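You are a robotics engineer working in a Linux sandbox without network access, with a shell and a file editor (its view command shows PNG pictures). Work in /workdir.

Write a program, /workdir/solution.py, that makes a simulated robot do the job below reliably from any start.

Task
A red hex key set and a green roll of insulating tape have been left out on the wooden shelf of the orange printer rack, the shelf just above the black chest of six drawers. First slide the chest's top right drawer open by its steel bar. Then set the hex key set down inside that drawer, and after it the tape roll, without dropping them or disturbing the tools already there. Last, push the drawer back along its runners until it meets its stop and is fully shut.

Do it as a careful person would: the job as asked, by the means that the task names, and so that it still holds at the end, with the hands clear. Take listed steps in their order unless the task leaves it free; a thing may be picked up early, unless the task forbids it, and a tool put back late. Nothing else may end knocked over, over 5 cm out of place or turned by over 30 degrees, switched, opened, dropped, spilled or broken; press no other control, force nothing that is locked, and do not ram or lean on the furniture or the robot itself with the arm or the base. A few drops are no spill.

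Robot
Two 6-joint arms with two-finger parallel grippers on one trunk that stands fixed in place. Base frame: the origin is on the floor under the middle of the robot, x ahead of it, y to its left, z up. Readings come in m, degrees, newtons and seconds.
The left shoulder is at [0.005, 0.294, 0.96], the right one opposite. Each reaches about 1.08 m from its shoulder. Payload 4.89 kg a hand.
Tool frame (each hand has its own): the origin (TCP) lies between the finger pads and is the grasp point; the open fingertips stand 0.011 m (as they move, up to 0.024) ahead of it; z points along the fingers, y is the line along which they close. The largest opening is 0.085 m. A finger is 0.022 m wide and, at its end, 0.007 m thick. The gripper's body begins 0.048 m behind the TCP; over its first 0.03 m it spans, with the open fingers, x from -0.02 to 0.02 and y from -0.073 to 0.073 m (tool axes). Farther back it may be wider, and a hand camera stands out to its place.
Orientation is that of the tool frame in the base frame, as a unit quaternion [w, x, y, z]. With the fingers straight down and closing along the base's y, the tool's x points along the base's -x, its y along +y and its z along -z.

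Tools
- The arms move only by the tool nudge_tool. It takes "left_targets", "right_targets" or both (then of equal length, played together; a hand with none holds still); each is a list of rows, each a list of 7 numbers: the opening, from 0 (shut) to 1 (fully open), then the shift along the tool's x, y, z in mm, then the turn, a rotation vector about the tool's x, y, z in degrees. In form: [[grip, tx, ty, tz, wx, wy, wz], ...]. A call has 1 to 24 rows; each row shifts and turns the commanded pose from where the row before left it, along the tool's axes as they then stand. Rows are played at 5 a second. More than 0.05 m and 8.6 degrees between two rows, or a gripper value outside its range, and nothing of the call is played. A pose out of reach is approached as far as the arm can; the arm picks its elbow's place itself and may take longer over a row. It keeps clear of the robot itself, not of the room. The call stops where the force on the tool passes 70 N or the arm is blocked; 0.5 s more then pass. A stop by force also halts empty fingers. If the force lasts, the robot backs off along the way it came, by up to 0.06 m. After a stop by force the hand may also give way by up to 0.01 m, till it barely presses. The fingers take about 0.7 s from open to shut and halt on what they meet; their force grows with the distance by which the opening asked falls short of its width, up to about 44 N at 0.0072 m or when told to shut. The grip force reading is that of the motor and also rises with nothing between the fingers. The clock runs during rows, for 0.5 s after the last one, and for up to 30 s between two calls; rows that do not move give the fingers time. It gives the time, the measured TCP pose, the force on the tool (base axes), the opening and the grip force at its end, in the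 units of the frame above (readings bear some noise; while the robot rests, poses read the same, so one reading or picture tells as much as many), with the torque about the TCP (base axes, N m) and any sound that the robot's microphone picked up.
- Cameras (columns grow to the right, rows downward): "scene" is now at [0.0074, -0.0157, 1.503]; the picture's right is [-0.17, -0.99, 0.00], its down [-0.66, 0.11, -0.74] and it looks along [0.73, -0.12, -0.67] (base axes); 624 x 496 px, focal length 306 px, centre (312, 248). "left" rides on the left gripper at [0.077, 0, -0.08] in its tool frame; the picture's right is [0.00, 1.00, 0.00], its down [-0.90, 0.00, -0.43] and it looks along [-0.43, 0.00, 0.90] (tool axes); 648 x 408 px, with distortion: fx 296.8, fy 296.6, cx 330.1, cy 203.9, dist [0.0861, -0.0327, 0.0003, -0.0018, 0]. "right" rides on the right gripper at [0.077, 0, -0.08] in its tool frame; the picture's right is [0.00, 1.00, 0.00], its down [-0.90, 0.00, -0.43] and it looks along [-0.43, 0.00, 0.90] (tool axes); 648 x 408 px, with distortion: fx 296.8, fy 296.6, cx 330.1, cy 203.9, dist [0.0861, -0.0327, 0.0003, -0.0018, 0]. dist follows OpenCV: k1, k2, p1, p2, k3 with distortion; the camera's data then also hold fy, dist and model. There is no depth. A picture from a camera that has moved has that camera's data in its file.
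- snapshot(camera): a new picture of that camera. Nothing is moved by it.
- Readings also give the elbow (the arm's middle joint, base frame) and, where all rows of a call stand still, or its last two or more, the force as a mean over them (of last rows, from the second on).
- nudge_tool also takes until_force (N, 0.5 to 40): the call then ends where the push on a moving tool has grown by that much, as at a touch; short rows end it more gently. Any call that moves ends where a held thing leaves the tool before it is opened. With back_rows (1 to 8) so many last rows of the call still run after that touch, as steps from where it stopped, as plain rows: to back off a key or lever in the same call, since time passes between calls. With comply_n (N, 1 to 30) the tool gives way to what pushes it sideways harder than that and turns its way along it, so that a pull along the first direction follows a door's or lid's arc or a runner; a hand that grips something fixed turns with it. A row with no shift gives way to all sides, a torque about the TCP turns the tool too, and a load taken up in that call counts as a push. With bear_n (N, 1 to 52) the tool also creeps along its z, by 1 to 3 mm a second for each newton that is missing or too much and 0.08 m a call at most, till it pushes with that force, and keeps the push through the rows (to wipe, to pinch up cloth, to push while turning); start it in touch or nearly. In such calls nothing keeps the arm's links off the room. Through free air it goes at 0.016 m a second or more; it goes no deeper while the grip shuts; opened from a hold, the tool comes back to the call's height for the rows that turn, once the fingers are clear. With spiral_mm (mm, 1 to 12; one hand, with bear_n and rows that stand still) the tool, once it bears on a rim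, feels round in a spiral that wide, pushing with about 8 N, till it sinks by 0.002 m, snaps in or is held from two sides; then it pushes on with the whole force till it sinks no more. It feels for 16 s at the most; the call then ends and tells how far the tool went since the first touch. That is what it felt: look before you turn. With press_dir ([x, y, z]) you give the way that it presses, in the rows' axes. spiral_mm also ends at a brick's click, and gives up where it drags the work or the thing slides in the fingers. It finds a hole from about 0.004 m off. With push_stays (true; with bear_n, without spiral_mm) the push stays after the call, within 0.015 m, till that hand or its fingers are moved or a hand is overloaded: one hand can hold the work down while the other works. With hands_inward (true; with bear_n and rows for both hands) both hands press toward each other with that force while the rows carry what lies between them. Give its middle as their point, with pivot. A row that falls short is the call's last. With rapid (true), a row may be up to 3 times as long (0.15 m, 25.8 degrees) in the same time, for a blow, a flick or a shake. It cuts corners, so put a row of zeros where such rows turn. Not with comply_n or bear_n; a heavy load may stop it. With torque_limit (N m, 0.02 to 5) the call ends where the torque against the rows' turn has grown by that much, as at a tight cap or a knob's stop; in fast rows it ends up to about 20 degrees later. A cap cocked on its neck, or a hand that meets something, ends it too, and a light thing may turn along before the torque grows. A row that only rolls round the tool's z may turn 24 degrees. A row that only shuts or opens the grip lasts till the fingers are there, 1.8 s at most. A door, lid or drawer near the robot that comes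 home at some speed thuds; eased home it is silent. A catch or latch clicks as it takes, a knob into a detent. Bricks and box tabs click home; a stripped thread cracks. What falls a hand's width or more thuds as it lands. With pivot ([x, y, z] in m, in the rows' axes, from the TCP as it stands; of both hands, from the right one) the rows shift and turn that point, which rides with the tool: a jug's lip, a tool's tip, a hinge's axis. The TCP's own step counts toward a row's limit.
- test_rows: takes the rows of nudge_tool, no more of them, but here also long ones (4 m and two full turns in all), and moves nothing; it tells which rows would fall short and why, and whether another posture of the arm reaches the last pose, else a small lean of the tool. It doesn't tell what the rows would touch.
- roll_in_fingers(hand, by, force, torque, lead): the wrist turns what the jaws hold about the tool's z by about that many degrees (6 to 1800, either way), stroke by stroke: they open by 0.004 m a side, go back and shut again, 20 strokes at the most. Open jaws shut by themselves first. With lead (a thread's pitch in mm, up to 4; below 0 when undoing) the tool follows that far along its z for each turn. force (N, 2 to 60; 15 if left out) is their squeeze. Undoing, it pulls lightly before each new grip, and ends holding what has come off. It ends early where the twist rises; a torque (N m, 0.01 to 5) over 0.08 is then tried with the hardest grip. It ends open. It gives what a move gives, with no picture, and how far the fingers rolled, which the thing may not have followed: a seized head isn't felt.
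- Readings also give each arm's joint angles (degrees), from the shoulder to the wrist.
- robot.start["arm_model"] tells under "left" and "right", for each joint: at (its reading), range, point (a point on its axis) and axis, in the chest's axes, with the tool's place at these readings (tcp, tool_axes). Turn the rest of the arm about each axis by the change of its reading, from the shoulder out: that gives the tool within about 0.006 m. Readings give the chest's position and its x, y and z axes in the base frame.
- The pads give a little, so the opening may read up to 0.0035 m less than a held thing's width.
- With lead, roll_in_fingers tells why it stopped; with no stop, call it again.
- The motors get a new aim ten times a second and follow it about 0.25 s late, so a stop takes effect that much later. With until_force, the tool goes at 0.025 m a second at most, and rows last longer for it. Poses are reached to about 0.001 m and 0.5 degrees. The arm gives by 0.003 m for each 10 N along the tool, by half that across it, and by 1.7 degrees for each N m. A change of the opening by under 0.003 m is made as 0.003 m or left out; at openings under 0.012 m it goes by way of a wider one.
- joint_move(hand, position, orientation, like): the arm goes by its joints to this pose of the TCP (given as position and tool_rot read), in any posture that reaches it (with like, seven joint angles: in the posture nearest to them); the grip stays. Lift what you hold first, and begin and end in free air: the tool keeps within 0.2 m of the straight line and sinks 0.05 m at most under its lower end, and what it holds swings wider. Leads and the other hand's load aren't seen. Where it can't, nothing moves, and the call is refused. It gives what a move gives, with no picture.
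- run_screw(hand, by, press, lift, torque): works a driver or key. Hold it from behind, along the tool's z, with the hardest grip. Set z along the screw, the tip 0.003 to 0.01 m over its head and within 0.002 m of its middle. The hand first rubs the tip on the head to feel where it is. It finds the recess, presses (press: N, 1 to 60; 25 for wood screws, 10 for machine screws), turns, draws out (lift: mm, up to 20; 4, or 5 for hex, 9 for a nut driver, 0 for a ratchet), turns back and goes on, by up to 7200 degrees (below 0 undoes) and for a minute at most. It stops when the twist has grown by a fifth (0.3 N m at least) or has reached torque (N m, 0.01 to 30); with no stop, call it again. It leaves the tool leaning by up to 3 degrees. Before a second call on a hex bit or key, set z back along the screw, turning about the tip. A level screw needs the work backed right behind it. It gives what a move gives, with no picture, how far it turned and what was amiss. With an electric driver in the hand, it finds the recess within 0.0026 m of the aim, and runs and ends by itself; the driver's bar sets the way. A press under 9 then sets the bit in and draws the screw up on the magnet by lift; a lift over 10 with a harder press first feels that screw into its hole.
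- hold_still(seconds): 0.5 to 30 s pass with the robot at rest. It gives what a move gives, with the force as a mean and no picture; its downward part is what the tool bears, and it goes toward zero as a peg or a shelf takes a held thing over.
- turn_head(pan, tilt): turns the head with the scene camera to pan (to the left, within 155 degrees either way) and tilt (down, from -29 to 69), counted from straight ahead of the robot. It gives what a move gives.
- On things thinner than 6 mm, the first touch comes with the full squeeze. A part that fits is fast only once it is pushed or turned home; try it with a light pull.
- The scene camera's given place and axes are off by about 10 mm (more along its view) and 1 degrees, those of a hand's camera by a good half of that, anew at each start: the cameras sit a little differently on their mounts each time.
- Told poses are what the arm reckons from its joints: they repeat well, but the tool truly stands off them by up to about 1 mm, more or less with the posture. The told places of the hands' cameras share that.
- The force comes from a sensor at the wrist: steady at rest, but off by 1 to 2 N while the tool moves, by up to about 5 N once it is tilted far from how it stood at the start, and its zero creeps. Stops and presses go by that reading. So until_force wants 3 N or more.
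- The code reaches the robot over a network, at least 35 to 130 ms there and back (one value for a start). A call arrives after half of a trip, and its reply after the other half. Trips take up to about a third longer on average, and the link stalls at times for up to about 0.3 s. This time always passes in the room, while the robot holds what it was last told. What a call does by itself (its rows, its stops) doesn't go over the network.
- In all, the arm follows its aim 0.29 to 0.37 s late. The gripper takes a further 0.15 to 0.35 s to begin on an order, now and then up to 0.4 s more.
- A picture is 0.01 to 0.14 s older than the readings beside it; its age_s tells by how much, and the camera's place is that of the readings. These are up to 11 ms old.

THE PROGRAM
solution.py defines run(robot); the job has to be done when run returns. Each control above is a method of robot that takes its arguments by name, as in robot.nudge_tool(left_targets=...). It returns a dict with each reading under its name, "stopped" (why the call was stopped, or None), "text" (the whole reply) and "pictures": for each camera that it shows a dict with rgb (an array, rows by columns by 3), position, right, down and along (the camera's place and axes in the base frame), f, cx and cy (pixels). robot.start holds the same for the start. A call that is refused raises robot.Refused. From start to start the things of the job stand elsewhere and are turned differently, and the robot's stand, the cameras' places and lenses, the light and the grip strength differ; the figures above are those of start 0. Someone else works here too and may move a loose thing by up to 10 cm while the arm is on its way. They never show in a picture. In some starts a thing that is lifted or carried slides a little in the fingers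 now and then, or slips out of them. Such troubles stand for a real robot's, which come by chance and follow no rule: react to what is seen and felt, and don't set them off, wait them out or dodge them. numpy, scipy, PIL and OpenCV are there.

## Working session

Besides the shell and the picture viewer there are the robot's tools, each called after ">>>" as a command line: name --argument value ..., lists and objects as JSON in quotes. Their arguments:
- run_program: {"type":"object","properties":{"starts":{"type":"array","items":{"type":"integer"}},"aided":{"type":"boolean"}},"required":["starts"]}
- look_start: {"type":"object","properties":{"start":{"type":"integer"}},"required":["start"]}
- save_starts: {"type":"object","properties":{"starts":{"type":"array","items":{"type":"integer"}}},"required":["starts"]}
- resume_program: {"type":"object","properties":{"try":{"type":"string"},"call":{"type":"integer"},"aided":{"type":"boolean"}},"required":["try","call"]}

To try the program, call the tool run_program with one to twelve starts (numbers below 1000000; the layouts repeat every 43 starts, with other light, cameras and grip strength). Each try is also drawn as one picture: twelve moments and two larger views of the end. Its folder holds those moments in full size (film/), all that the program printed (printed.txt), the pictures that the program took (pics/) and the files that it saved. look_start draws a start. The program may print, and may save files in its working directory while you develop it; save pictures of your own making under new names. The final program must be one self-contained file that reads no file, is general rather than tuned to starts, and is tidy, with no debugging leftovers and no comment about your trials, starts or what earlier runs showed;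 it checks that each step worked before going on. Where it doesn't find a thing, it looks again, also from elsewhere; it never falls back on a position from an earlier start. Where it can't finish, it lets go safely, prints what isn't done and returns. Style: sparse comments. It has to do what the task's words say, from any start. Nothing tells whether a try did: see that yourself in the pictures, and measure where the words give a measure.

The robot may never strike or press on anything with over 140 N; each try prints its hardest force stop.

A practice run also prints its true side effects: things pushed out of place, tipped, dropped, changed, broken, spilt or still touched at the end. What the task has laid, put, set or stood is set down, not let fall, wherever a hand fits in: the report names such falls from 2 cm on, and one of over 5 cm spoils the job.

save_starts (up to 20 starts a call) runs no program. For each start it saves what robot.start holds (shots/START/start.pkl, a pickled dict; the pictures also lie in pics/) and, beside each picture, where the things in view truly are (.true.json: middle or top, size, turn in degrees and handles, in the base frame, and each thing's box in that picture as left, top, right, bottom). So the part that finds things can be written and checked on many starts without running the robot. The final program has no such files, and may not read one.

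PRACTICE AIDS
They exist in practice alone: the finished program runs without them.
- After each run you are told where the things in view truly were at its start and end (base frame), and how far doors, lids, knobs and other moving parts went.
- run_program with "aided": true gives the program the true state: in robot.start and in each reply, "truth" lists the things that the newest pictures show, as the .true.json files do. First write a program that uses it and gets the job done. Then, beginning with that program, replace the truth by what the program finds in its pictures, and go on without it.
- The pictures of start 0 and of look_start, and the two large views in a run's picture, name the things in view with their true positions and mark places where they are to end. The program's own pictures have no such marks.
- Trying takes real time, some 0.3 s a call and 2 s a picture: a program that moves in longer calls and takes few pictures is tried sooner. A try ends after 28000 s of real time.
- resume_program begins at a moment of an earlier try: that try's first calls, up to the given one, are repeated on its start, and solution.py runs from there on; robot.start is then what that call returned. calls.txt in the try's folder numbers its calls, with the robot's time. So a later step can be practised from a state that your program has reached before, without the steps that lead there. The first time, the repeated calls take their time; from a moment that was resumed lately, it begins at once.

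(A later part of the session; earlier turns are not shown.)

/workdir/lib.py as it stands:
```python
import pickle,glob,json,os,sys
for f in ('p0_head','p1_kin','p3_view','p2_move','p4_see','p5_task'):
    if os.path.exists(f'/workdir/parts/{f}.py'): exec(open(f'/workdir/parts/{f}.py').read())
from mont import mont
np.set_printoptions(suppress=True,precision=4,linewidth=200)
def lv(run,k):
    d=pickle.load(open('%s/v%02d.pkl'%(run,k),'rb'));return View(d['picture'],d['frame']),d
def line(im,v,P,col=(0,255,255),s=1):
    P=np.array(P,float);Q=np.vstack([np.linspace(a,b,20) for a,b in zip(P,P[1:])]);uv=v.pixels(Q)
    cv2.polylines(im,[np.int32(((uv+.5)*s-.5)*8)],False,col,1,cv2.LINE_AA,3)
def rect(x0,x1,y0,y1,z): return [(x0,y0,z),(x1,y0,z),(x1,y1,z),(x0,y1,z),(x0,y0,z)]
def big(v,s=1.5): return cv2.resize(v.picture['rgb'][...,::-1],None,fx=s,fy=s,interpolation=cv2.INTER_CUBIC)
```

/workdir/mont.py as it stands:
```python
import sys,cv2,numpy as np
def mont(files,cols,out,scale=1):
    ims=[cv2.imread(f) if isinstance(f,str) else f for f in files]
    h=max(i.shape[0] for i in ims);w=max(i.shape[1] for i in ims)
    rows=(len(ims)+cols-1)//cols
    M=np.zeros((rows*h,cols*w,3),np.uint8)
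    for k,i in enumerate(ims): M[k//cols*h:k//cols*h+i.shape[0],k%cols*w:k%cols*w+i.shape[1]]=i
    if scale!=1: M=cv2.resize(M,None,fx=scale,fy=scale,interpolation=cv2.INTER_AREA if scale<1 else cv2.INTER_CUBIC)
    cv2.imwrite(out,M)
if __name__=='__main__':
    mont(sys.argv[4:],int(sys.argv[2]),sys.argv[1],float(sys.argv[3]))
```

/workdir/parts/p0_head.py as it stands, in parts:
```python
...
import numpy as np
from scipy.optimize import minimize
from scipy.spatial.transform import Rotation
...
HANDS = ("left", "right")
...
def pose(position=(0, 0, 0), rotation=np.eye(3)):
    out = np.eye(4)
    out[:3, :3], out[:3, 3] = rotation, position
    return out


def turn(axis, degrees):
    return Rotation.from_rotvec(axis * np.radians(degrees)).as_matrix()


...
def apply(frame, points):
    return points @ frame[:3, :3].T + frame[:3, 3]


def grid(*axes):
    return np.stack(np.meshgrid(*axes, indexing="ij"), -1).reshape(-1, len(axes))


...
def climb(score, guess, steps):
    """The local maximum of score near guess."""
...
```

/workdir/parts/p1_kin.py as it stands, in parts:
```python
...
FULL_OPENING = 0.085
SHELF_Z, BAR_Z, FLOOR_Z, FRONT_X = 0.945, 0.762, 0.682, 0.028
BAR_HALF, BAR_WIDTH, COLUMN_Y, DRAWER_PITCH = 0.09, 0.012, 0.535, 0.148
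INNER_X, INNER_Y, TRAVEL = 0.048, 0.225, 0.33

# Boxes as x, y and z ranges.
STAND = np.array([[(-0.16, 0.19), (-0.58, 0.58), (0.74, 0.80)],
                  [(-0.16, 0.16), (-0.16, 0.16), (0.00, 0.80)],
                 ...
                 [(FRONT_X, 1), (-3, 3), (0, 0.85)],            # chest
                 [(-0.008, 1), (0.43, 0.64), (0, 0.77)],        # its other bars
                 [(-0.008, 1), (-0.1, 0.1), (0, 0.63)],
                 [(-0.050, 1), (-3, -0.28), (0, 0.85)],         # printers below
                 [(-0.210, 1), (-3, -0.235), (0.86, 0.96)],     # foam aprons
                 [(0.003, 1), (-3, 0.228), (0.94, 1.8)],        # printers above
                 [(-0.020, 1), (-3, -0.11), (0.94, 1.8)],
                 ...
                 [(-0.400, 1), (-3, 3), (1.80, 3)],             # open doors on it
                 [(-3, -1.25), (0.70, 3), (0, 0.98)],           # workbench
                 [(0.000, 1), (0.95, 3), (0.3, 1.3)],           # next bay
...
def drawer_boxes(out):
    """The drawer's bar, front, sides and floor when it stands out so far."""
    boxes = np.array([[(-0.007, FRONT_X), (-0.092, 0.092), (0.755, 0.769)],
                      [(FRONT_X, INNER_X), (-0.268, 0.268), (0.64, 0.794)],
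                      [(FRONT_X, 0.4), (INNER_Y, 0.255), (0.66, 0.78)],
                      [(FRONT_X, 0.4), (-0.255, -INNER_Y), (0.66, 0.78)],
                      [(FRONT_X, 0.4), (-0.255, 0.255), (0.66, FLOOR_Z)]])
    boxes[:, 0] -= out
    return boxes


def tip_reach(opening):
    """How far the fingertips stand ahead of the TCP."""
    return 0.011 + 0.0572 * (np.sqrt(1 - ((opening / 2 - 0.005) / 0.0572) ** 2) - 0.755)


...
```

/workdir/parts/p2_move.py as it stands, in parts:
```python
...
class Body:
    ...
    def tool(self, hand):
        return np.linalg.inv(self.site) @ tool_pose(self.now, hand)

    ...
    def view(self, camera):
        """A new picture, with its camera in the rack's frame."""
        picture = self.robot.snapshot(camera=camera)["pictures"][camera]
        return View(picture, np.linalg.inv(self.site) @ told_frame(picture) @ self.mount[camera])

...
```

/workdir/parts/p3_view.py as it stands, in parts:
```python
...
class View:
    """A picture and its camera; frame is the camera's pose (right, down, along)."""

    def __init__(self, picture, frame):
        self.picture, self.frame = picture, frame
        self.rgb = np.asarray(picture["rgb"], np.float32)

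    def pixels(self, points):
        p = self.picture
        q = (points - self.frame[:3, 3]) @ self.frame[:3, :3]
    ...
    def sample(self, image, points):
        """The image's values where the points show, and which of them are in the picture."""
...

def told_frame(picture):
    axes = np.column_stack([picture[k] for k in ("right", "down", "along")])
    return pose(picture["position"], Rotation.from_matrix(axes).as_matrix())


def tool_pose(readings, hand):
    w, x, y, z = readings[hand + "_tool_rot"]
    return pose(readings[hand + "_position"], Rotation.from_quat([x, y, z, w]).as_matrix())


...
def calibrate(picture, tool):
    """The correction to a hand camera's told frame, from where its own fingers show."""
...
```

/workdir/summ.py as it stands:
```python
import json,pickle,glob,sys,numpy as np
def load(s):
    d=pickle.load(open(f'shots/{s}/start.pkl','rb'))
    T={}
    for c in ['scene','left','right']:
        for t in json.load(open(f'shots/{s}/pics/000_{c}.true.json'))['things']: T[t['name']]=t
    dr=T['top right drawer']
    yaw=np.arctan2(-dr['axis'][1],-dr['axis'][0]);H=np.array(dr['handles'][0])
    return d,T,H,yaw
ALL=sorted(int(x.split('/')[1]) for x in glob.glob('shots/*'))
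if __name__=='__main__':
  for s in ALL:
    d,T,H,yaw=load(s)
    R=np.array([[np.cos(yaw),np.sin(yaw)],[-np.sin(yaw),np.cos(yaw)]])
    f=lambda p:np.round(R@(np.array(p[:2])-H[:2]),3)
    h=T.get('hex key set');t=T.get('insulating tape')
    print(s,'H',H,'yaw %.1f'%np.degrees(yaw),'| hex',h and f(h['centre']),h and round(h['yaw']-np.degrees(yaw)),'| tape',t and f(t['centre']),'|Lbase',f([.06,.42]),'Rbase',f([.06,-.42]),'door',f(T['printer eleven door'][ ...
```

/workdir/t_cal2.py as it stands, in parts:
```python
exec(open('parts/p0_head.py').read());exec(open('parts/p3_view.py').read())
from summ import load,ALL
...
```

View /workdir/v/a.png

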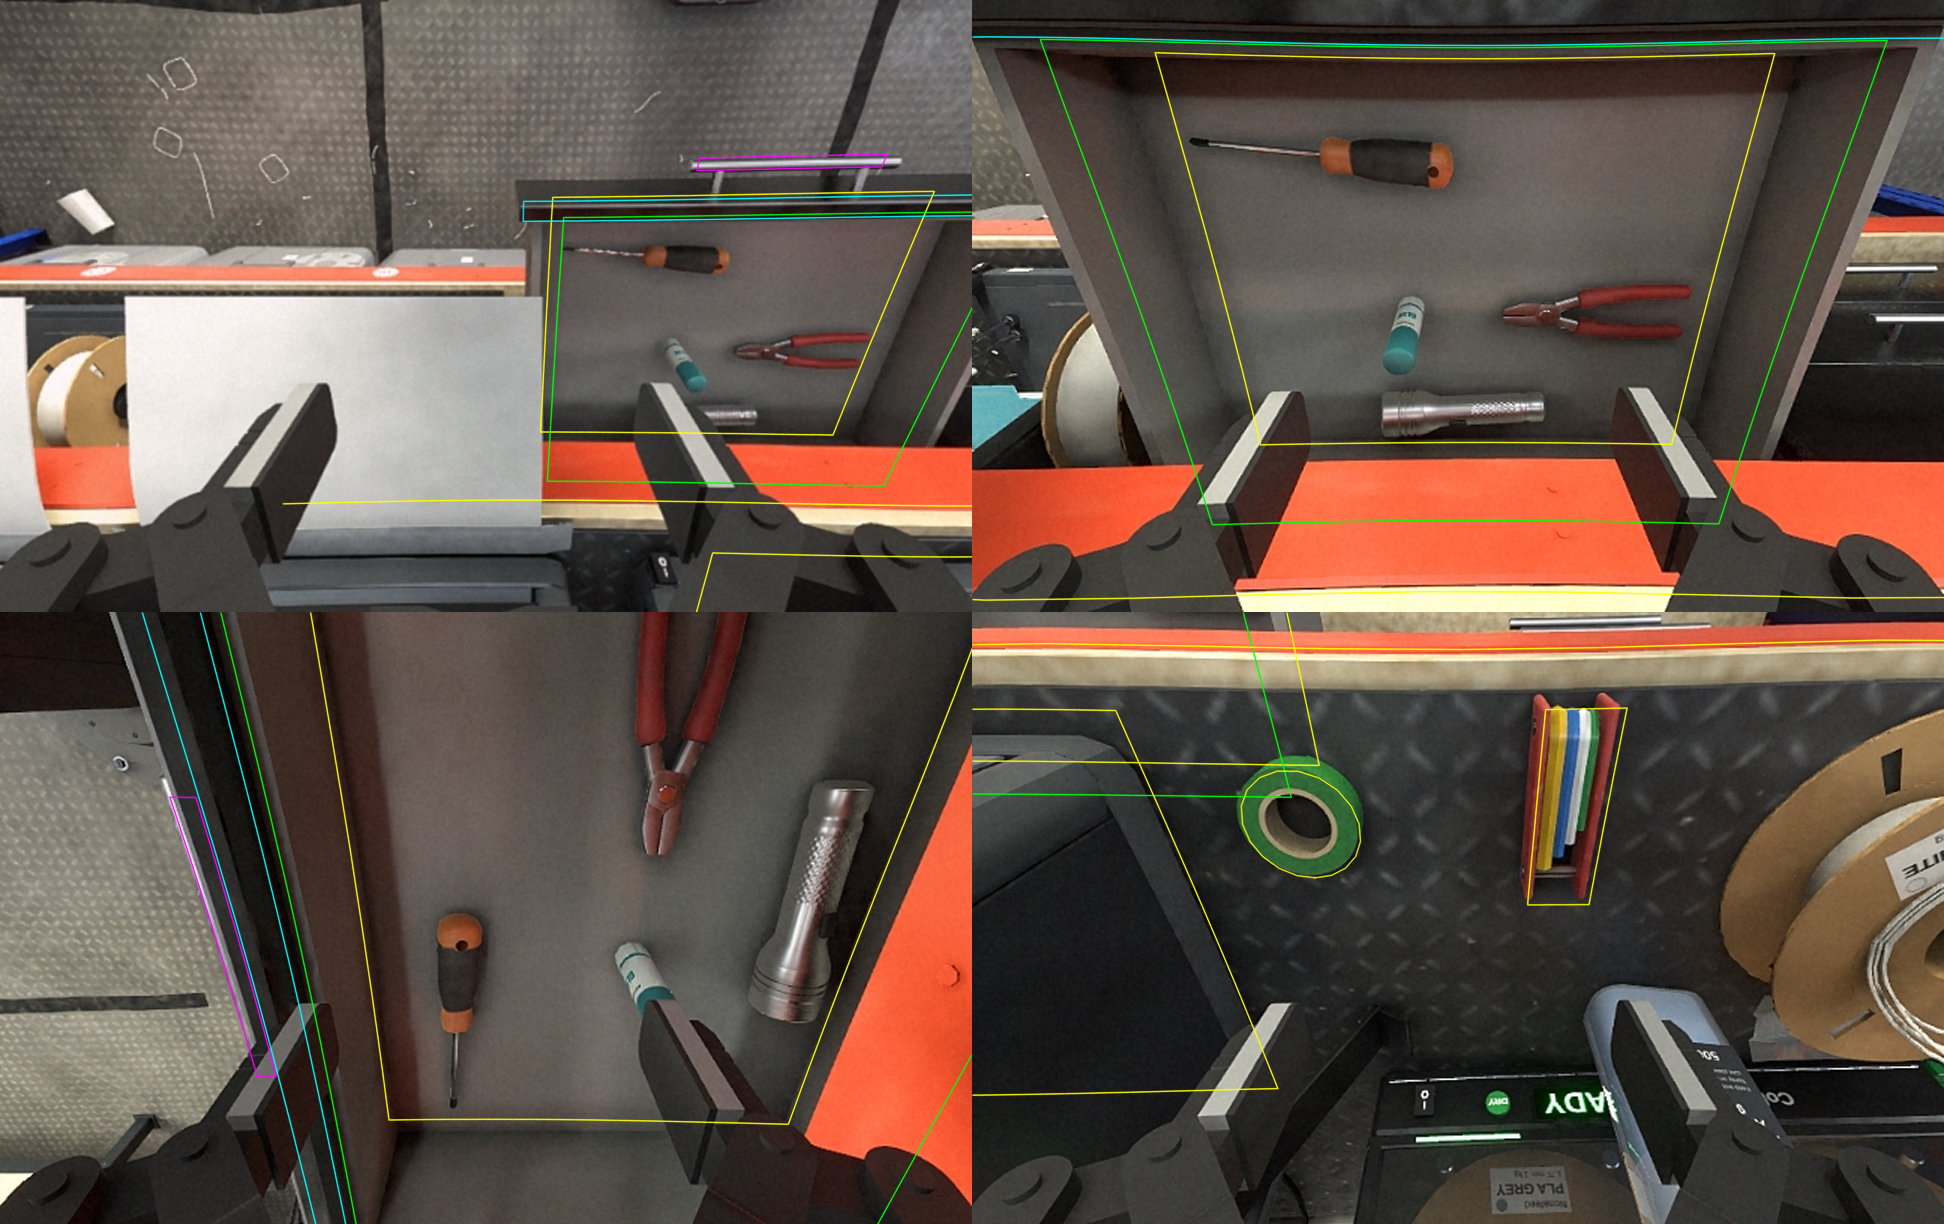

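```bash
cd /workdir; python3 - <<'E'
s=open('parts/p1_kin.py').read()
s=s.replace("BAR_HALF, BAR_WIDTH, COLUMN_Y, DRAWER_PITCH = 0.09,","BAR_HALF, BAR_WIDTH, COLUMN_Y, DRAWER_PITCH = 0.098,")
s=s.replace("INNER_X, INNER_Y, TRAVEL = 0.048, 0.225, 0.33","INNER_X, BACK_X, INNER_Y, TRAVEL = 0.058, 0.42, 0.241, 0.33")
s=s.replace("(-0.092, 0.092), (0.755","(-BAR_HALF, BAR_HALF), (0.755").replace("(-0.268, 0.268), (0.64","(-0.27, 0.27), (0.64")
s=s.replace("(FRONT_X, 0.4)","(FRONT_X, BACK_X)")
s=s.replace("[(-0.210, 1), (-3, -0.235)","[(-0.220, 1), (-3, -0.245)").replace("[(0.003, 1), (-3, 0.228)","[(0.008, 1), (-3, 0.224)")
s=s.replace("[(-3, -1.25), (0.70, 3), (0, 0.98)]","[(-3, -1.30), (0.88, 3), (0, 0.98)]").replace("(-0.16, 0.19), (-0.58, 0.58)","(-0.15, 0.18), (-0.57, 0.57)")
open('parts/p1_kin.py','w').write(s)
E
cat > parts/p4_see.py <<'E'
# ---------------------------------------------------------------- finding the rack

def ramp(values, low, high):
    return np.clip((values - low) / (high - low), 0, 1).astype(np.float32)


def site_at(x, y, heading):
    return pose([x, y, 0], turn(Z, heading))


def rack_colours(view, blur):
    """How orange, blue, black and steel-bright each pixel is."""
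    r, g, b = view.rgb.transpose(2, 0, 1)
    grey = view.rgb.mean(2)
    layers = [ramp((r - np.maximum(g, b)) / (r + 30), 0.25, 0.45), ramp((b - np.maximum(r, g)) / (b + 30), 0.2, 0.4),
              ramp(grey, 65, 35), ramp(view.rgb.min(2), 35, 110)]
    return cv2.GaussianBlur(np.dstack(layers), (0, 0), blur)


def bar_marks(y, z, clear):
    """Points (x, y, z, weight) that are bright on a bar and dark beside it."""
    on = grid([0], y + np.linspace(-1, 1, 13) * (BAR_HALF - 0.3 * clear), [z], [1])
    beside = [(on + [dx, 0, dz, 0]) * [1, 1, 1, -0.25] for dx, dz in clear * np.array([(1, 1), (1, -1), (-1, 1), (-1, -1)])]
    ends = [(0, y + sign * (BAR_HALF + d * clear), z, weight)
            for sign in (1, -1) for d, weight in ((-0.3, 2), (0.3, -2), (1.5, -1), (-1.5, 1))]
    return np.vstack([on, *beside, ends])


def rack_marks(clear):
    """For each colour layer, the points (x, y, z, weight) where the rack shows it or does not."""
    length = np.linspace(-0.2, 0.8, 15)
    beams = [grid([-0.02], length, [middle + side * (0.039 + d * clear)], [weight])
             for middle in (0.885, 0.311) for side in (1, -1) for d, weight in ((-0.8, 0.5), (0.8, -0.5))]
    upright = grid([-0.025], [0.865, 0.915], np.linspace(0.15, 1.3, 12), [1])
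    chest = grid([FRONT_X], np.linspace(-0.22, 0.76, 10), [0.55, 0.7], [0.5])
    bars = [bar_marks(y, BAR_Z - k * DRAWER_PITCH, clear) for y in (0, COLUMN_Y) for k in range(3)]
    return [np.vstack(beams), upright, chest, np.vstack(bars)]


def support(view, layer, sites, marks):
    """The weighted sum of the layer over the marks, for each of the rack's poses."""
    points = np.einsum("nij,kj->nki", sites[:, :3, :3], marks[:, :3]) + sites[:, None, :3, 3]
    values, seen = view.sample(np.ascontiguousarray(layer), points)
    return (values * seen) @ marks[:, 3]


def find_rack(views):
    """The rack's pose from pictures in the base frame, or None if they leave it in doubt."""
    soft = [rack_colours(v, 2.5) for v in views]
    sharp = [rack_colours(v, 1.0) for v in views]

    def total(sites, colours, marks):
        return sum(support(v, c[..., k], np.array(sites), m) for v, c in zip(views, colours) for k, m in enumerate(marks))

    length = np.linspace(-1.2, 1.2, 17)
    beams = np.vstack([grid([-0.02], length, [0.885, 0.311], [1]), grid([-0.02], length, [0.6], [-0.5])])
    lines = [site_at(d * np.cos(np.radians(a)), d * np.sin(np.radians(a)), a)
             for a in np.arange(-135, 135.1, 1.5) for d in np.arange(0.4, 1.3, 0.015)]
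    line = lines[np.argmax(total(lines, soft, [beams]))]

    wide, fine = rack_marks(0.016), rack_marks(0.009)
    offsets = grid(np.arange(-0.03, 0.031, 0.01), np.arange(-1.5, 1.5, 0.015), [0])
    scores = total([line @ pose(o) for o in offsets], soft, wide)
    best = offsets[np.argmax(scores)]
    rival = offsets[np.argmax(np.where(np.abs(offsets[:, 1] - best[1]) > 0.25, scores, -np.inf))]
    fits = []
    for offset in (best, rival):
        fit = np.array([offset[0], offset[1], 0])
        for colours, marks in ((soft, wide), (sharp, fine)):
            fit, score = climb(lambda v: total([line @ site_at(*v)], colours, marks)[0], fit, [0.008, 0.01, 0.7])
        fits.append((score, line @ site_at(*fit)))
    (score, site), (second, _) = sorted(fits, key=lambda f: -f[0])
    DBG.append((score, second))
    return site if score > 60 and score > 1.2 * second else None


def find_bar(view, outs):
    """The x and y of the top right drawer's bar near one of the given places, or None."""
    def score(places, layer, clear):
        return support(view, layer, np.array([pose([x, y, 0]) for x, y in places]), bar_marks(0, BAR_Z, clear))

    soft, sharp = (rack_colours(view, blur)[..., 3] for blur in (4, 1.5))
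    places = grid(-np.asarray(outs), np.arange(-0.04, 0.041, 0.004))
    place = places[np.argmax(score(places, soft, 0.014))]
    place, found = climb(lambda v: score([v], sharp, 0.008)[0], place, [0.004, 0.004])
    DBG.append(found)
    return place if found > 10 else None


DBG = []
E
cat > t_rack.py <<'E'
from lib import *
from summ import load,ALL
import time
cal=pickle.load(open('cal.pkl','rb')) if os.path.exists('cal.pkl') else {}
E=[]
for s in ALL:
    d,T,H,yaw=load(s);true=site_at(H[0],H[1],np.degrees(yaw));vs=[]
    for c,p in d['pictures'].items():
        if (s,c) not in cal: cal[s,c]=np.eye(4) if c=='scene' else calibrate(p,tool_pose(d,c))[0]
        vs.append(View(p,told_frame(p)@cal[s,c]))
    t=time.time();site=find_rack(vs)
    if site is None: print(s,None,DBG[-1]);continue
    e=np.linalg.inv(true)@site;E.append([s,e[0,3]*1000,e[1,3]*1000,np.degrees(np.arctan2(e[1,0],e[0,0])),*DBG[-1],time.time()-t])
pickle.dump(cal,open('cal.pkl','wb'))
E=np.array(E);np.set_printoptions(precision=1);print(E.mean(0),E.std(0),E.min(0),E.max(0),sep='\n');print(E[np.argsort(-np.abs(E[:,1:3]).max(1))[:6]]);print(E[np.argsort(E[:,4]/E[:,5])[:5]])
E
python3 t_rack.py
```

```text
[ 23.   -0.5   4.9  -0.  159.3  82.8   2.2]
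[14.2  6.1  7.8  0.6 31.2 18.6  0.2]
[  0.  -11.5 -24.   -2.8  64.4  30.8   1.8]
[ 58.   18.6  23.    1.4 216.1 116.3   2.6]
[[ 36.    0.8 -24.    0.1  96.7  56.    2.2]
 [  3.   -2.   23.   -0.1 216.1 105.5   2.1]
 [  8.   11.6  20.3   0.1 154.7  81.4   2.1]
 [ 42.   -0.7  19.2   0.  207.   94.3   1.8]
 [ 37.   18.6  -4.5   0.3 145.7  65.7   2.2]
 [ 10.   -0.3  16.9  -0.1 119.5  62.3   2.3]]
[[ 21.    6.4   7.6   0.5 139.   88.8   2.4]
 [ 34.    0.5   1.8  -0.6 194.9 116.3   2. ]
 [ 41.   -2.7   2.    0.5 158.7  94.5   1.8]
 [ 23.   -1.3   7.2   0.3 184.3 108.7   2.2]
 [ 18.   13.1   9.2   1.4 160.3  93.9   2.5]]
```

```bash
cd /workdir; cat > t.py <<'E'
from lib import *
from summ import load,ALL
cal=pickle.load(open('cal.pkl','rb'))
ys=np.arange(1.0,-.35,-.001);zs=np.arange(1.0,.22,-.001)
for x,nm in ((0,'a'),(-.025,'b')):
  acc=0;n=0
  for s in ALL:
    d,T,H,yaw=load(s);true=site_at(H[0],H[1],np.degrees(yaw))
    for c in HANDS:
        p=d['pictures'][c];v=View(p,np.linalg.inv(true)@told_frame(p)@cal[s,c])
        if v.frame[0,3]>-.25: continue
        P=grid([x],ys,zs).reshape(len(ys),len(zs),3).transpose(1,0,2);im,ok=v.sample(v.rgb,P);acc=acc+im*ok[...,None];n=n+ok
  m=acc/np.maximum(n,1)[...,None]
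  g=m.min(2)
  if nm=='a':
    for y0 in (0,.535):
      col=g[:,np.abs(ys-y0)<.06].mean(1)
      for z0 in (.762,.614,.466):
        w=np.abs(zs-z0)<.03;c=np.maximum(col[w]-np.percentile(col[w],30),0);zc=(c**2*zs[w]).sum()/(c**2).sum()
        row=g[np.abs(zs-zc)<.004].mean(0);w=np.abs(ys-y0)<.15;r=row[w];th=(np.median(r[np.abs(ys[w]-y0)<.07])+r.min())/2;k=ys[w][r>th]
        print(y0,z0,round(zc,4),k.min().round(3),k.max().round(3))
  else:
    b=m[...,2]-m[...,:2].max(2)
    for z in (.3,.5,.7,.9):
        r=b[np.abs(zs-z)<.02].mean(0);k=ys[r>r.max()/2];print('blue',z,k.min().round(3),k.max().round(3))
E
python3 t.py
```

```text
0 0.762 0.7609 -0.1 0.1
0 0.614 0.613 -0.101 0.1
0 0.466 0.4636 -0.101 0.1
0.535 0.762 0.76 0.454 0.656
0.535 0.614 0.6124 0.454 0.655
0.535 0.466 0.4634 0.454 0.654
blue 0.3 0.851 0.924
blue 0.5 0.839 0.936
blue 0.7 0.839 0.935
blue 0.9 0.851 0.917
```

```bash
cd /workdir; sed -i 's/DRAWER_PITCH = 0.098, 0.012, 0.535, 0.148/DRAWER_PITCH = 0.1, 0.012, 0.555, 0.1485/; s/(0.43, 0.64), (0, 0.77)/(0.45, 0.66), (0, 0.77)/' parts/p1_kin.py; python3 t_rack.py
```

```text
[ 23.    0.   -2.    0.  171.7  82.7   2.3]
[14.2  5.9  4.6  0.6 33.1 17.3  0.1]
[  0.  -10.9 -11.7  -2.8  63.5  36.8   2. ]
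[ 58.   18.8   8.4   1.4 221.2 117.5   2.7]
[[ 37.   18.8  -3.6   0.3 158.3  69.1   2.3]
 [ 18.   13.2  -9.4   1.4 169.3  93.4   2.7]
 [  8.   12.6   8.4   0.2 175.4  83.1   2.2]
 [  2.  -10.7 -11.7   0.2 131.2  61.1   2.2]
 [ 16.  -10.9   1.6  -0.1 169.6  67.1   2.2]
 [ 29.    0.1  -9.8  -0.2 197.8  88.4   2.2]]
[[  9.    3.6   2.3   0.4 164.3  97.9   2.2]
 [ 21.    5.9  -8.4   0.4 153.1  90.8   2.5]
 [ 32.   -6.6  -8.6  -2.8  63.5  36.8   2.3]
 [  1.   -5.6  -1.2   0.6 170.4  94.6   2.3]
 [ 18.   13.2  -9.4   1.4 169.3  93.4   2.7]]
```

```bash
cd /workdir; python3 - <<'E'
s=open('parts/p3_view.py').read()
s=s.replace('''

def told_frame(picture):''','''
    def rays(self):
        """The direction in which each pixel looks."""
        p = self.picture
        height, width = self.rgb.shape[:2]
        lens = np.array([[p["f"], 0, p["cx"] - 0.5], [0, p.get("fy", p["f"]), p["cy"] - 0.5], [0, 0, 1]])
        uv = grid(np.arange(height), np.arange(width))[:, None, ::-1].astype(float)
        flat = cv2.undistortPoints(uv, lens, np.array(p.get("dist", np.zeros(5)), float))
        return np.dstack([flat.reshape(height, width, 2), np.ones((height, width))]) @ self.frame[:3, :3].T


def shows_box(origin, rays, boxes):
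    """Which rays from origin run into one of the boxes."""
    hit = np.zeros(rays.shape[:-1], bool)
    for box in np.asarray(boxes):
        ends = (box.T - origin) / np.where(rays == 0, 1e-9, rays)[..., None, :]
        hit |= np.maximum(ends.min(-2).max(-1), 0) < ends.max(-2).min(-1)
    return hit


def told_frame(picture):''')
s=s.replace('''    def __init__(self, picture, frame):
        self.picture, self.frame = picture, frame
''','''    def __init__(self, picture, frame, tool=None, opening=FULL_OPENING):
        self.picture, self.frame, self.tool, self.opening = picture, frame, tool, opening
''').replace('''"""A picture and its camera; frame is the camera's pose (right, down, along)."""''','''"""A picture with its camera's pose (right, down, along) and the hand that carries it."""''')
open('parts/p3_view.py','w').write(s)

s=open('parts/p4_see.py').read()
a=s.index('def find_bar');s=s[:a]+'''def refine_rack(view):
    """The correction to the rack's frame from a close picture of the shut chest."""
    fit = np.zeros(3)
    for blur, clear, span in ((4, 0.016, 1.0), (1.5, 0.008, 0.25)):
        colours, marks = rack_colours(view, blur), rack_marks(clear)

        def total(fits):
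            sites = np.array([site_at(*f) for f in fits])
            return sum(support(view, colours[..., k], sites, marks[k]) for k in (0, 3))

        fits = fit + span * grid(*(np.linspace(-a, a, 13) for a in (0.03, 0.03, 3.6)))
        fit = fits[np.argmax(total(fits))]
    return site_at(*climb(lambda v: total([v])[0], fit, [0.001, 0.001, 0.1])[0])


def find_bar(view, near, far):
    """How far out the drawer's bar is seen between two bounds and how far aside, or None."""
    def score(places, layer, clear):
        return support(view, layer, np.array([pose([-out, y, 0]) for out, y in places]), bar_marks(0, BAR_Z, clear))

    soft, sharp = (rack_colours(view, blur)[..., 3] for blur in (4, 1.5))
    places = grid(np.arange(near, far, 0.003), np.arange(-0.021, 0.022, 0.003))
    place = places[np.argmax(score(places, soft, 0.014))]
    place, found = climb(lambda v: score([v], sharp, 0.008)[0], place, [0.003, 0.003])
    DBG.append(('bar', place, found))
    return place if found > 8 else None


# ---------------------------------------------------------------- finding the things

HEX_SET, TAPE = "hex key set", "tape roll"
# Both are slabs with round ends: length, diameter of the ends, thickness.
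SLABS = {HEX_SET: (0.105, 0.028, 0.034), TAPE: (0.062, 0.062, 0.019)}
SHELF_ZONE = np.array([(-0.02, 0.30), (0.20, 0.64)])
BEAM = [[(-0.026, -0.003), (-3, 3), (0.84, 0.93)]]


class Thing:
    """A thing lying on its face or standing on its edge, on a surface at height level."""

    def __init__(self, name, on_edge, level, x, y, heading):
        self.name, self.on_edge, self.level = name, on_edge, level
        self.middle, self.heading = np.array([x, y]), heading
        self.length, rounding, thickness = SLABS[name]
        self.width, self.height = (thickness, rounding) if on_edge else (rounding, thickness)
        self.round = self.width == self.length
        self.misfit, self.sure = 0.0, False

    def frame(self):
        return pose([*self.middle, self.level], turn(Z, self.heading))

    def outline(self):
        length, rounding, thickness = SLABS[self.name]
        angles = np.radians(np.arange(5, 360, 10))
        x = rounding / 2 * np.cos(angles) + np.sign(np.cos(angles)) * (length - rounding) / 2
        across = rounding / 2 * np.sin(angles)
        points = np.vstack([np.c_[x, across, 0 * x + face * thickness / 2] for face in (1, -1)])
        return apply(self.frame(), (points[:, [0, 2, 1]] if self.on_edge else points) + self.height / 2 * Z)

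    def gap_to(self, points):
        """How far points lie from the thing, seen from above."""
        local = (points[..., :2] - self.middle) @ turn(Z, self.heading)[:2, :2]
        return np.hypot(np.maximum(np.abs(local[..., 0]) - (self.length - self.width) / 2, 0),
                        local[..., 1]) - self.width / 2


def finger_pixels(view, rays):
    half, tip = view.opening / 2, tip_reach(view.opening)
    boxes = [[(-0.015, 0.015), sorted((sign * (half - 0.003), sign * (half + thick))), (-0.06, end)]
             for sign in (1, -1) for thick, end in ((0.013, tip + 0.003), (0.045, tip - 0.025))]
    return shows_box(apply(np.linalg.inv(view.tool), view.frame[:3, 3]), rays @ view.tool[:3, :3], boxes)


def fit_outline(view, name, level, pixels, ground, unknown):
    """The lie of the thing whose outline best encloses the pixels; ground is where they point to."""
    angles = np.radians(np.arange(0, 360, 15))
    ways = np.stack([np.cos(angles), np.sin(angles)])
    extent = (pixels @ ways).max(0) + 0.5
    cut = unknown[tuple(pixels[(pixels @ ways).argmax(0)].T[::-1])]
    middle = ground.mean(0)
    axis = np.linalg.eigh(np.cov(ground.T))[1][:, 1]
    scale = np.linalg.norm(view.frame[:3, 3] - [*middle, level]) / view.picture["f"]
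    fits = []
    for on_edge in (True, False):
        def misses(v):
            miss = (extent - (view.pixels(Thing(name, on_edge, level, *v).outline()) @ ways).max(0)) * scale
            return np.where(cut & (miss < 0), 0.02 * miss, miss)

        found = least_squares(misses, [*middle, np.degrees(np.arctan2(axis[1], axis[0]))],
                              x_scale=[0.01, 0.01, 10], loss="soft_l1", f_scale=0.001, max_nfev=25)
        thing = Thing(name, on_edge, level, *found.x)
        thing.heading *= not thing.round
        thing.misfit = np.sqrt((found.fun ** 2).sum() / max((~cut).sum() - 3, 1)) + 0.002 * cut.mean() ** 2
        thing.sure = thing.misfit < 0.0025 and cut.mean() < 0.65
        if cut.mean() < 0.85:
            fits.append(thing)
    return fits


def find_thing(view, name, level, zone):
    """The thing on the surface at this level, within the zone's x and y ranges, or None."""
    rays, origin = view.rays(), view.frame[:3, 3]
    ground = origin[:2] + rays[..., :2] * ((level + 0.014 - origin[2]) / np.minimum(rays[..., 2:], -1e-3))
    inside = ((ground > zone[:, 0] - 0.04) & (ground < zone[:, 1] + 0.04)).all(-1)
    hidden = finger_pixels(view, rays) | shows_box(origin, rays, BEAM) | ~inside
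    hidden[[0, -1]] = hidden[:, [0, -1]] = True
    if (~hidden).sum() < 500:
        return None
    rgb = cv2.GaussianBlur(view.rgb, (0, 0), 0.8)
    grey = np.median(rgb[~hidden], 0) + 5
    r, g, b = (rgb * np.clip(grey.mean() / grey, 0.8, 1.25)).transpose(2, 0, 1)
    if name == HEX_SET:
        coloured = r - np.maximum(g, b) - np.abs(g - b) > 0.22 * (r + 25)
    else:
        coloured = g - np.maximum(r, b) > 0.16 * (g + 25)
    coloured = cv2.morphologyEx((coloured & ~hidden).astype(np.uint8), cv2.MORPH_OPEN, np.ones((2, 2)), anchor=(0, 0)) \\
        if False else (coloured & ~hidden).astype(np.uint8)
    count, labels, stats, _ = cv2.connectedComponentsWithStats(coloured)
    blobs = [k for k in np.argsort(-stats[:, 4])[:9] if k and stats[k, 4] >= 30]
    middles = {k: ground[labels == k].mean(0) for k in blobs}
    groups = set()
    for k in blobs:
        near = [j for j in blobs if np.linalg.norm(middles[j] - middles[k]) < 0.06]
        groups |= {frozenset(near)} | {frozenset((k, j)) for j in near}
    unknown = cv2.dilate(hidden.astype(np.uint8), np.ones((5, 5))) > 0
    fits = []
    for group in groups:
        member = np.isin(labels, list(group))
        if np.ptp(ground[member], axis=0).max() > 0.035:
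            fits += fit_outline(view, name, level, np.argwhere(member)[:, ::-1], ground[member], unknown)
    fits = [f for f in fits if f.misfit < 0.006 and ((f.middle > zone[:, 0]) & (f.middle < zone[:, 1])).all()]
    return min(fits, key=lambda f: f.misfit, default=None)


class Floor:
    """The bare part of the open drawer's floor, from a picture taken above it."""
    CELL = 0.0025

    def __init__(self, view, out):
        self.corner = np.array([INNER_X - out, -INNER_Y])
        xs, ys = np.arange(INNER_X - out, 0, self.CELL), np.arange(-INNER_Y, INNER_Y, self.CELL)
        points = grid(xs, ys, [FLOOR_Z]).reshape(len(xs), len(ys), 3)
        image, seen = view.sample(np.log(cv2.GaussianBlur(view.rgb, (0, 0), 1.2) + 20), points)
        rays = points - view.frame[:3, 3]
        walls = np.vstack([drawer_boxes(out)[:4], BEAM])
        walls[:, 2, 0] = np.maximum(walls[:, 2, 0], FLOOR_Z + 0.02)
        seen &= ~finger_pixels(view, rays) & ~shows_box(view.frame[:3, 3], rays, walls)

        def smooth(cells):
            weight = cv2.GaussianBlur(seen.astype(np.float32), (0, 0), cells)[..., None]
            return cv2.GaussianBlur(image * seen[..., None], (0, 0), cells) / np.maximum(weight, 1e-3)

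        self.bare = seen & (np.abs(smooth(0.8) - smooth(3)).max(-1) < 0.07)
        self.room = self.CELL * cv2.distanceTransform(np.pad(self.bare, 1).astype(np.uint8), cv2.DIST_L2, 5)

    def room_at(self, points):
        """How far it is from these points to the nearest thing or wall."""
        cells = np.rint((points[..., :2] - self.corner) / self.CELL).astype(int) + 1
        cells = np.clip(cells, 0, np.array(self.room.shape) - 1)
        return self.room[cells[..., 0], cells[..., 1]]


DBG = []
'''
s=s.replace('''    coloured = cv2.morphologyEx((coloured & ~hidden).astype(np.uint8), cv2.MORPH_OPEN, np.ones((2, 2)), anchor=(0, 0)) \\
        if False else (coloured & ~hidden).astype(np.uint8)
    count, labels, stats, _ = cv2.connectedComponentsWithStats(coloured)''','''    _, labels, stats, _ = cv2.connectedComponentsWithStats((coloured & ~hidden).astype(np.uint8))''')
open('parts/p4_see.py','w').write(s)
s=open('parts/p0_head.py').read()
s=s.replace("import minimize","import least_squares, minimize");open('parts/p0_head.py','w').write(s)
s=open('lib.py').read()
s=s.replace("return View(d['picture'],d['frame']),d","h=d['camera'];return (View(d['picture'],d['frame']) if h=='scene' else View(d['picture'],d['frame'],np.linalg.inv(d['site'])@tool_pose(d['now'],h),d['now'][h+'_opening'])),d");open('lib.py','w').write(s)
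E
cat > t_thing.py <<'E'
from lib import *
from summ import load,ALL
import time
cal=pickle.load(open('cal.pkl','rb'))
for s in ALL:
    d,T,H,yaw=load(s);true=site_at(H[0],H[1],np.degrees(yaw));I=np.linalg.inv(true);c='left';p=d['pictures'][c]
    v=View(p,I@told_frame(p)@cal[s,c],I@tool_pose(d,c));o=''
    for n,tn in ((HEX_SET,'hex key set'),(TAPE,'insulating tape')):
        t0=time.time();t=find_thing(v,n,SHELF_Z,SHELF_ZONE)
        if t: o+=' | %s e%d err %s dh %.1f mis %.1f %s'%(n[:3],t.on_edge,((t.middle-apply(I,np.array(T[tn]['centre']))[:2])*1000).round(1),0 if t.round else (t.heading+np.degrees(yaw)-T[tn]['yaw']+90)%180-90,t.misfit*1000,'S' if t.sure else '')
    if o: print(s,o)
v,d=lv('runs/007_start0',9)
for n in SLABS: t0=time.time();t=find_thing(v,n,SHELF_Z,SHELF_ZONE);print(vars(t),time.time()-t0)
ims=[]
for k in (6,7,8):
    v,d=lv('runs/007_start0',k);f=Floor(v,.3096);ims.append(cv2.resize(np.dstack([np.uint8(f.room*2500)]*2+[np.uint8(f.room==0)*255]),None,fx=3,fy=3,interpolation=0))
    print([find_thing(v,n,FLOOR_Z,np.array([(-.25,0.1),(-.24,.24)])) for n in SLABS])
mont(ims,3,'v/a.png')
E
python3 t_thing.py
```

```text
0  | hex e0 err [-12.2 -10.4] dh 3.5 mis 5.6  | tap e0 err [-12.5  -0.9] dh 0.0 mis 1.5 S
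1  | tap e0 err [-0.1  2.9] dh 0.0 mis 2.4 S
2  | hex e1 err [-8.  -0.4] dh -2.2 mis 2.1 S | tap e0 err [-0.4  1.6] dh 0.0 mis 1.5 S
4  | hex e0 err [-11.    1.7] dh -7.0 mis 5.5  | tap e0 err [-4.2  3.7] dh 0.0 mis 2.1 S
5  | hex e1 err [-17.1   1.6] dh -0.4 mis 1.7 S | tap e0 err [-6.8  4.1] dh 0.0 mis 1.9 S
6  | hex e1 err [-0.5 -8.2] dh 6.3 mis 3.5  | tap e1 err [-20.9  -5.4] dh -76.7 mis 2.6 
7  | hex e0 err [-0.4 -0.4] dh -11.8 mis 5.4  | tap e1 err [-25.5   2.4] dh 20.2 mis 2.6 
8  | hex e1 err [-13.8  -1.3] dh -0.5 mis 2.1 S | tap e0 err [-6.7  0.1] dh 0.0 mis 1.8 S
9  | hex e1 err [-14.8   1.8] dh -0.4 mis 2.0 S | tap e0 err [-6.3  3.7] dh 0.0 mis 2.2 S
10  | hex e1 err [-4.  -0.6] dh 1.7 mis 4.8  | tap e1 err [-19.5   9.1] dh 45.2 mis 1.5 S
11  | hex e1 err [-18.2   4.5] dh 0.8 mis 2.1 S | tap e0 err [-12.8   7.2] dh 0.0 mis 2.5 
12  | hex e0 err [-7.1 -2.9] dh -6.2 mis 5.9  | tap e0 err [-5.2 -1.8] dh 0.0 mis 2.1 S
13  | hex e0 err [-3.2  1.5] dh -10.9 mis 5.1  | tap e0 err [-2.3  1.9] dh 0.0 mis 3.1 
14  | hex e1 err [-8.6 -2. ] dh -3.6 mis 4.1  | tap e0 err [-8.6  0.1] dh 0.0 mis 2.3 
15  | hex e1 err [-0.6  2.7] dh 0.5 mis 5.5  | tap e0 err [1.5 0.5] dh 0.0 mis 2.0 S
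16  | hex e1 err [-15.1   6.9] dh -1.0 mis 2.7 
17  | hex e1 err [-15.   -5.3] dh 3.3 mis 2.6  | tap e0 err [-6.  -0.4] dh 0.0 mis 2.4 S
18  | hex e0 err [-6.6 -1.7] dh -11.7 mis 3.8 
19  | hex e1 err [-14.6   7.7] dh 14.6 mis 2.8  | tap e0 err [-9.7  0.5] dh 0.0 mis 2.5 
20  | hex e0 err [-7.7  2.2] dh -4.7 mis 5.5  | tap e0 err [-3.3  3.3] dh 0.0 mis 2.3 S
21  | hex e1 err [0.  3.8] dh -0.9 mis 5.0  | tap e0 err [3.3 4. ] dh 0.0 mis 1.5 S
22  | hex e1 err [3.4 1.7] dh -1.1 mis 5.5  | tap e0 err [ 2.3 -0.3] dh 0.0 mis 1.6 S
23  | hex e1 err [-8.6 -5.1] dh -10.9 mis 3.3  | tap e0 err [-3.3  2.9] dh 0.0 mis 1.4 S
24  | hex e1 err [ 2.4 -7.3] dh -0.2 mis 3.4 
25  | hex e1 err [-9.8 -0.9] dh -3.2 mis 2.8 
26  | hex e1 err [-9.3 -0.3] dh -1.9 mis 2.6  | tap e0 err [-1.5  0.1] dh 0.0 mis 2.4 S
28  | hex e0 err [-9.  -4.3] dh 0.9 mis 4.3  | tap e0 err [-9.5  3.8] dh 0.0 mis 1.4 S
30  | hex e0 err [-8.2 -5.3] dh 2.0 mis 3.1  | tap e0 err [-3.1 -2.2] dh 0.0 mis 2.2 S
31  | hex e0 err [-7.8 -0.6] dh 5.6 mis 3.9  | tap e0 err [-2.7  2.7] dh 0.0 mis 1.6 S
32  | hex e0 err [-3.7  7.5] dh -1.7 mis 4.9 
33  | hex e1 err [-0.7 -1.5] dh -0.7 mis 3.0  | tap e0 err [ 4.  -1.5] dh 0.0 mis 2.2 S
34  | hex e0 err [-4.3 -3.8] dh 8.2 mis 4.9  | tap e0 err [-1.2 -2.5] dh 0.0 mis 2.5 
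35  | hex e0 err [-11.8  -3. ] dh 5.7 mis 5.5  | tap e0 err [-8.6  0.6] dh 0.0 mis 1.8 S
36  | hex e1 err [-1.7  4.1] dh 2.8 mis 4.6  | tap e1 err [-14.9  23. ] dh 1.4 mis 1.3 S
37  | hex e1 err [2.7 2.5] dh -4.5 mis 2.9  | tap e0 err [ 9.9 -1.1] dh 0.0 mis 4.1 
38  | hex e1 err [-4.3  2.4] dh 1.4 mis 5.0  | tap e0 err [-2.7  1. ] dh 0.0 mis 1.5 S
39  | hex e0 err [-4.1  1.8] dh 6.5 mis 4.3  | tap e0 err [0.9 3.3] dh 0.0 mis 3.0 
40  | hex e0 err [-19.4   4. ] dh 12.7 mis 4.5  | tap e0 err [-11.    7.5] dh 0.0 mis 1.9 S
41  | hex e1 err [-18.5  -5.6] dh -4.6 mis 2.7  | tap e0 err [-12.8   1. ] dh 0.0 mis 1.9 S
42  | tap e0 err [-2.8  1.8] dh 0.0 mis 2.9 
43  | tap e0 err [-8.4 -1. ] dh 0.0 mis 1.9 S
53  | hex e1 err [-5.5 -5. ] dh -3.5 mis 4.2  | tap e1 err [-21.6   6.2] dh 50.1 mis 0.9 S
58  | hex e1 err [-2.7 -0.4] dh 0.7 mis 4.2  | tap e1 err [-14.   17.3] dh -47.5 mis 1.3 S
{'name': 'hex key set', 'on_edge': True, 'level': 0.945, 'middle': array([0.0478, 0.4408]), 'heading': np.float64(-180.07382050609826), 'length': 0.105, 'width': 0.034, 'height': 0.028, 'round': False, 'misfit': np.float64(0.0031734235471349366), 'sure': np.False_} 0.5332529544830322
{'name': 'tape roll', 'on_edge': False, 'level': 0.945, 'middle': array([0.0568, 0.2995]), 'heading': np.float64(0.0), 'length': 0.062, 'width': 0.062, 'height': 0.019, 'round': True, 'misfit': np.float64(0.001169705741160101), 'sure': np.True_} 0.5529565811157227
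[<lib.Thing object at 0x7f57de7bb800>, None]
[<lib.Thing object at 0x7f57de7bbd80>, None]
[None, None]
```

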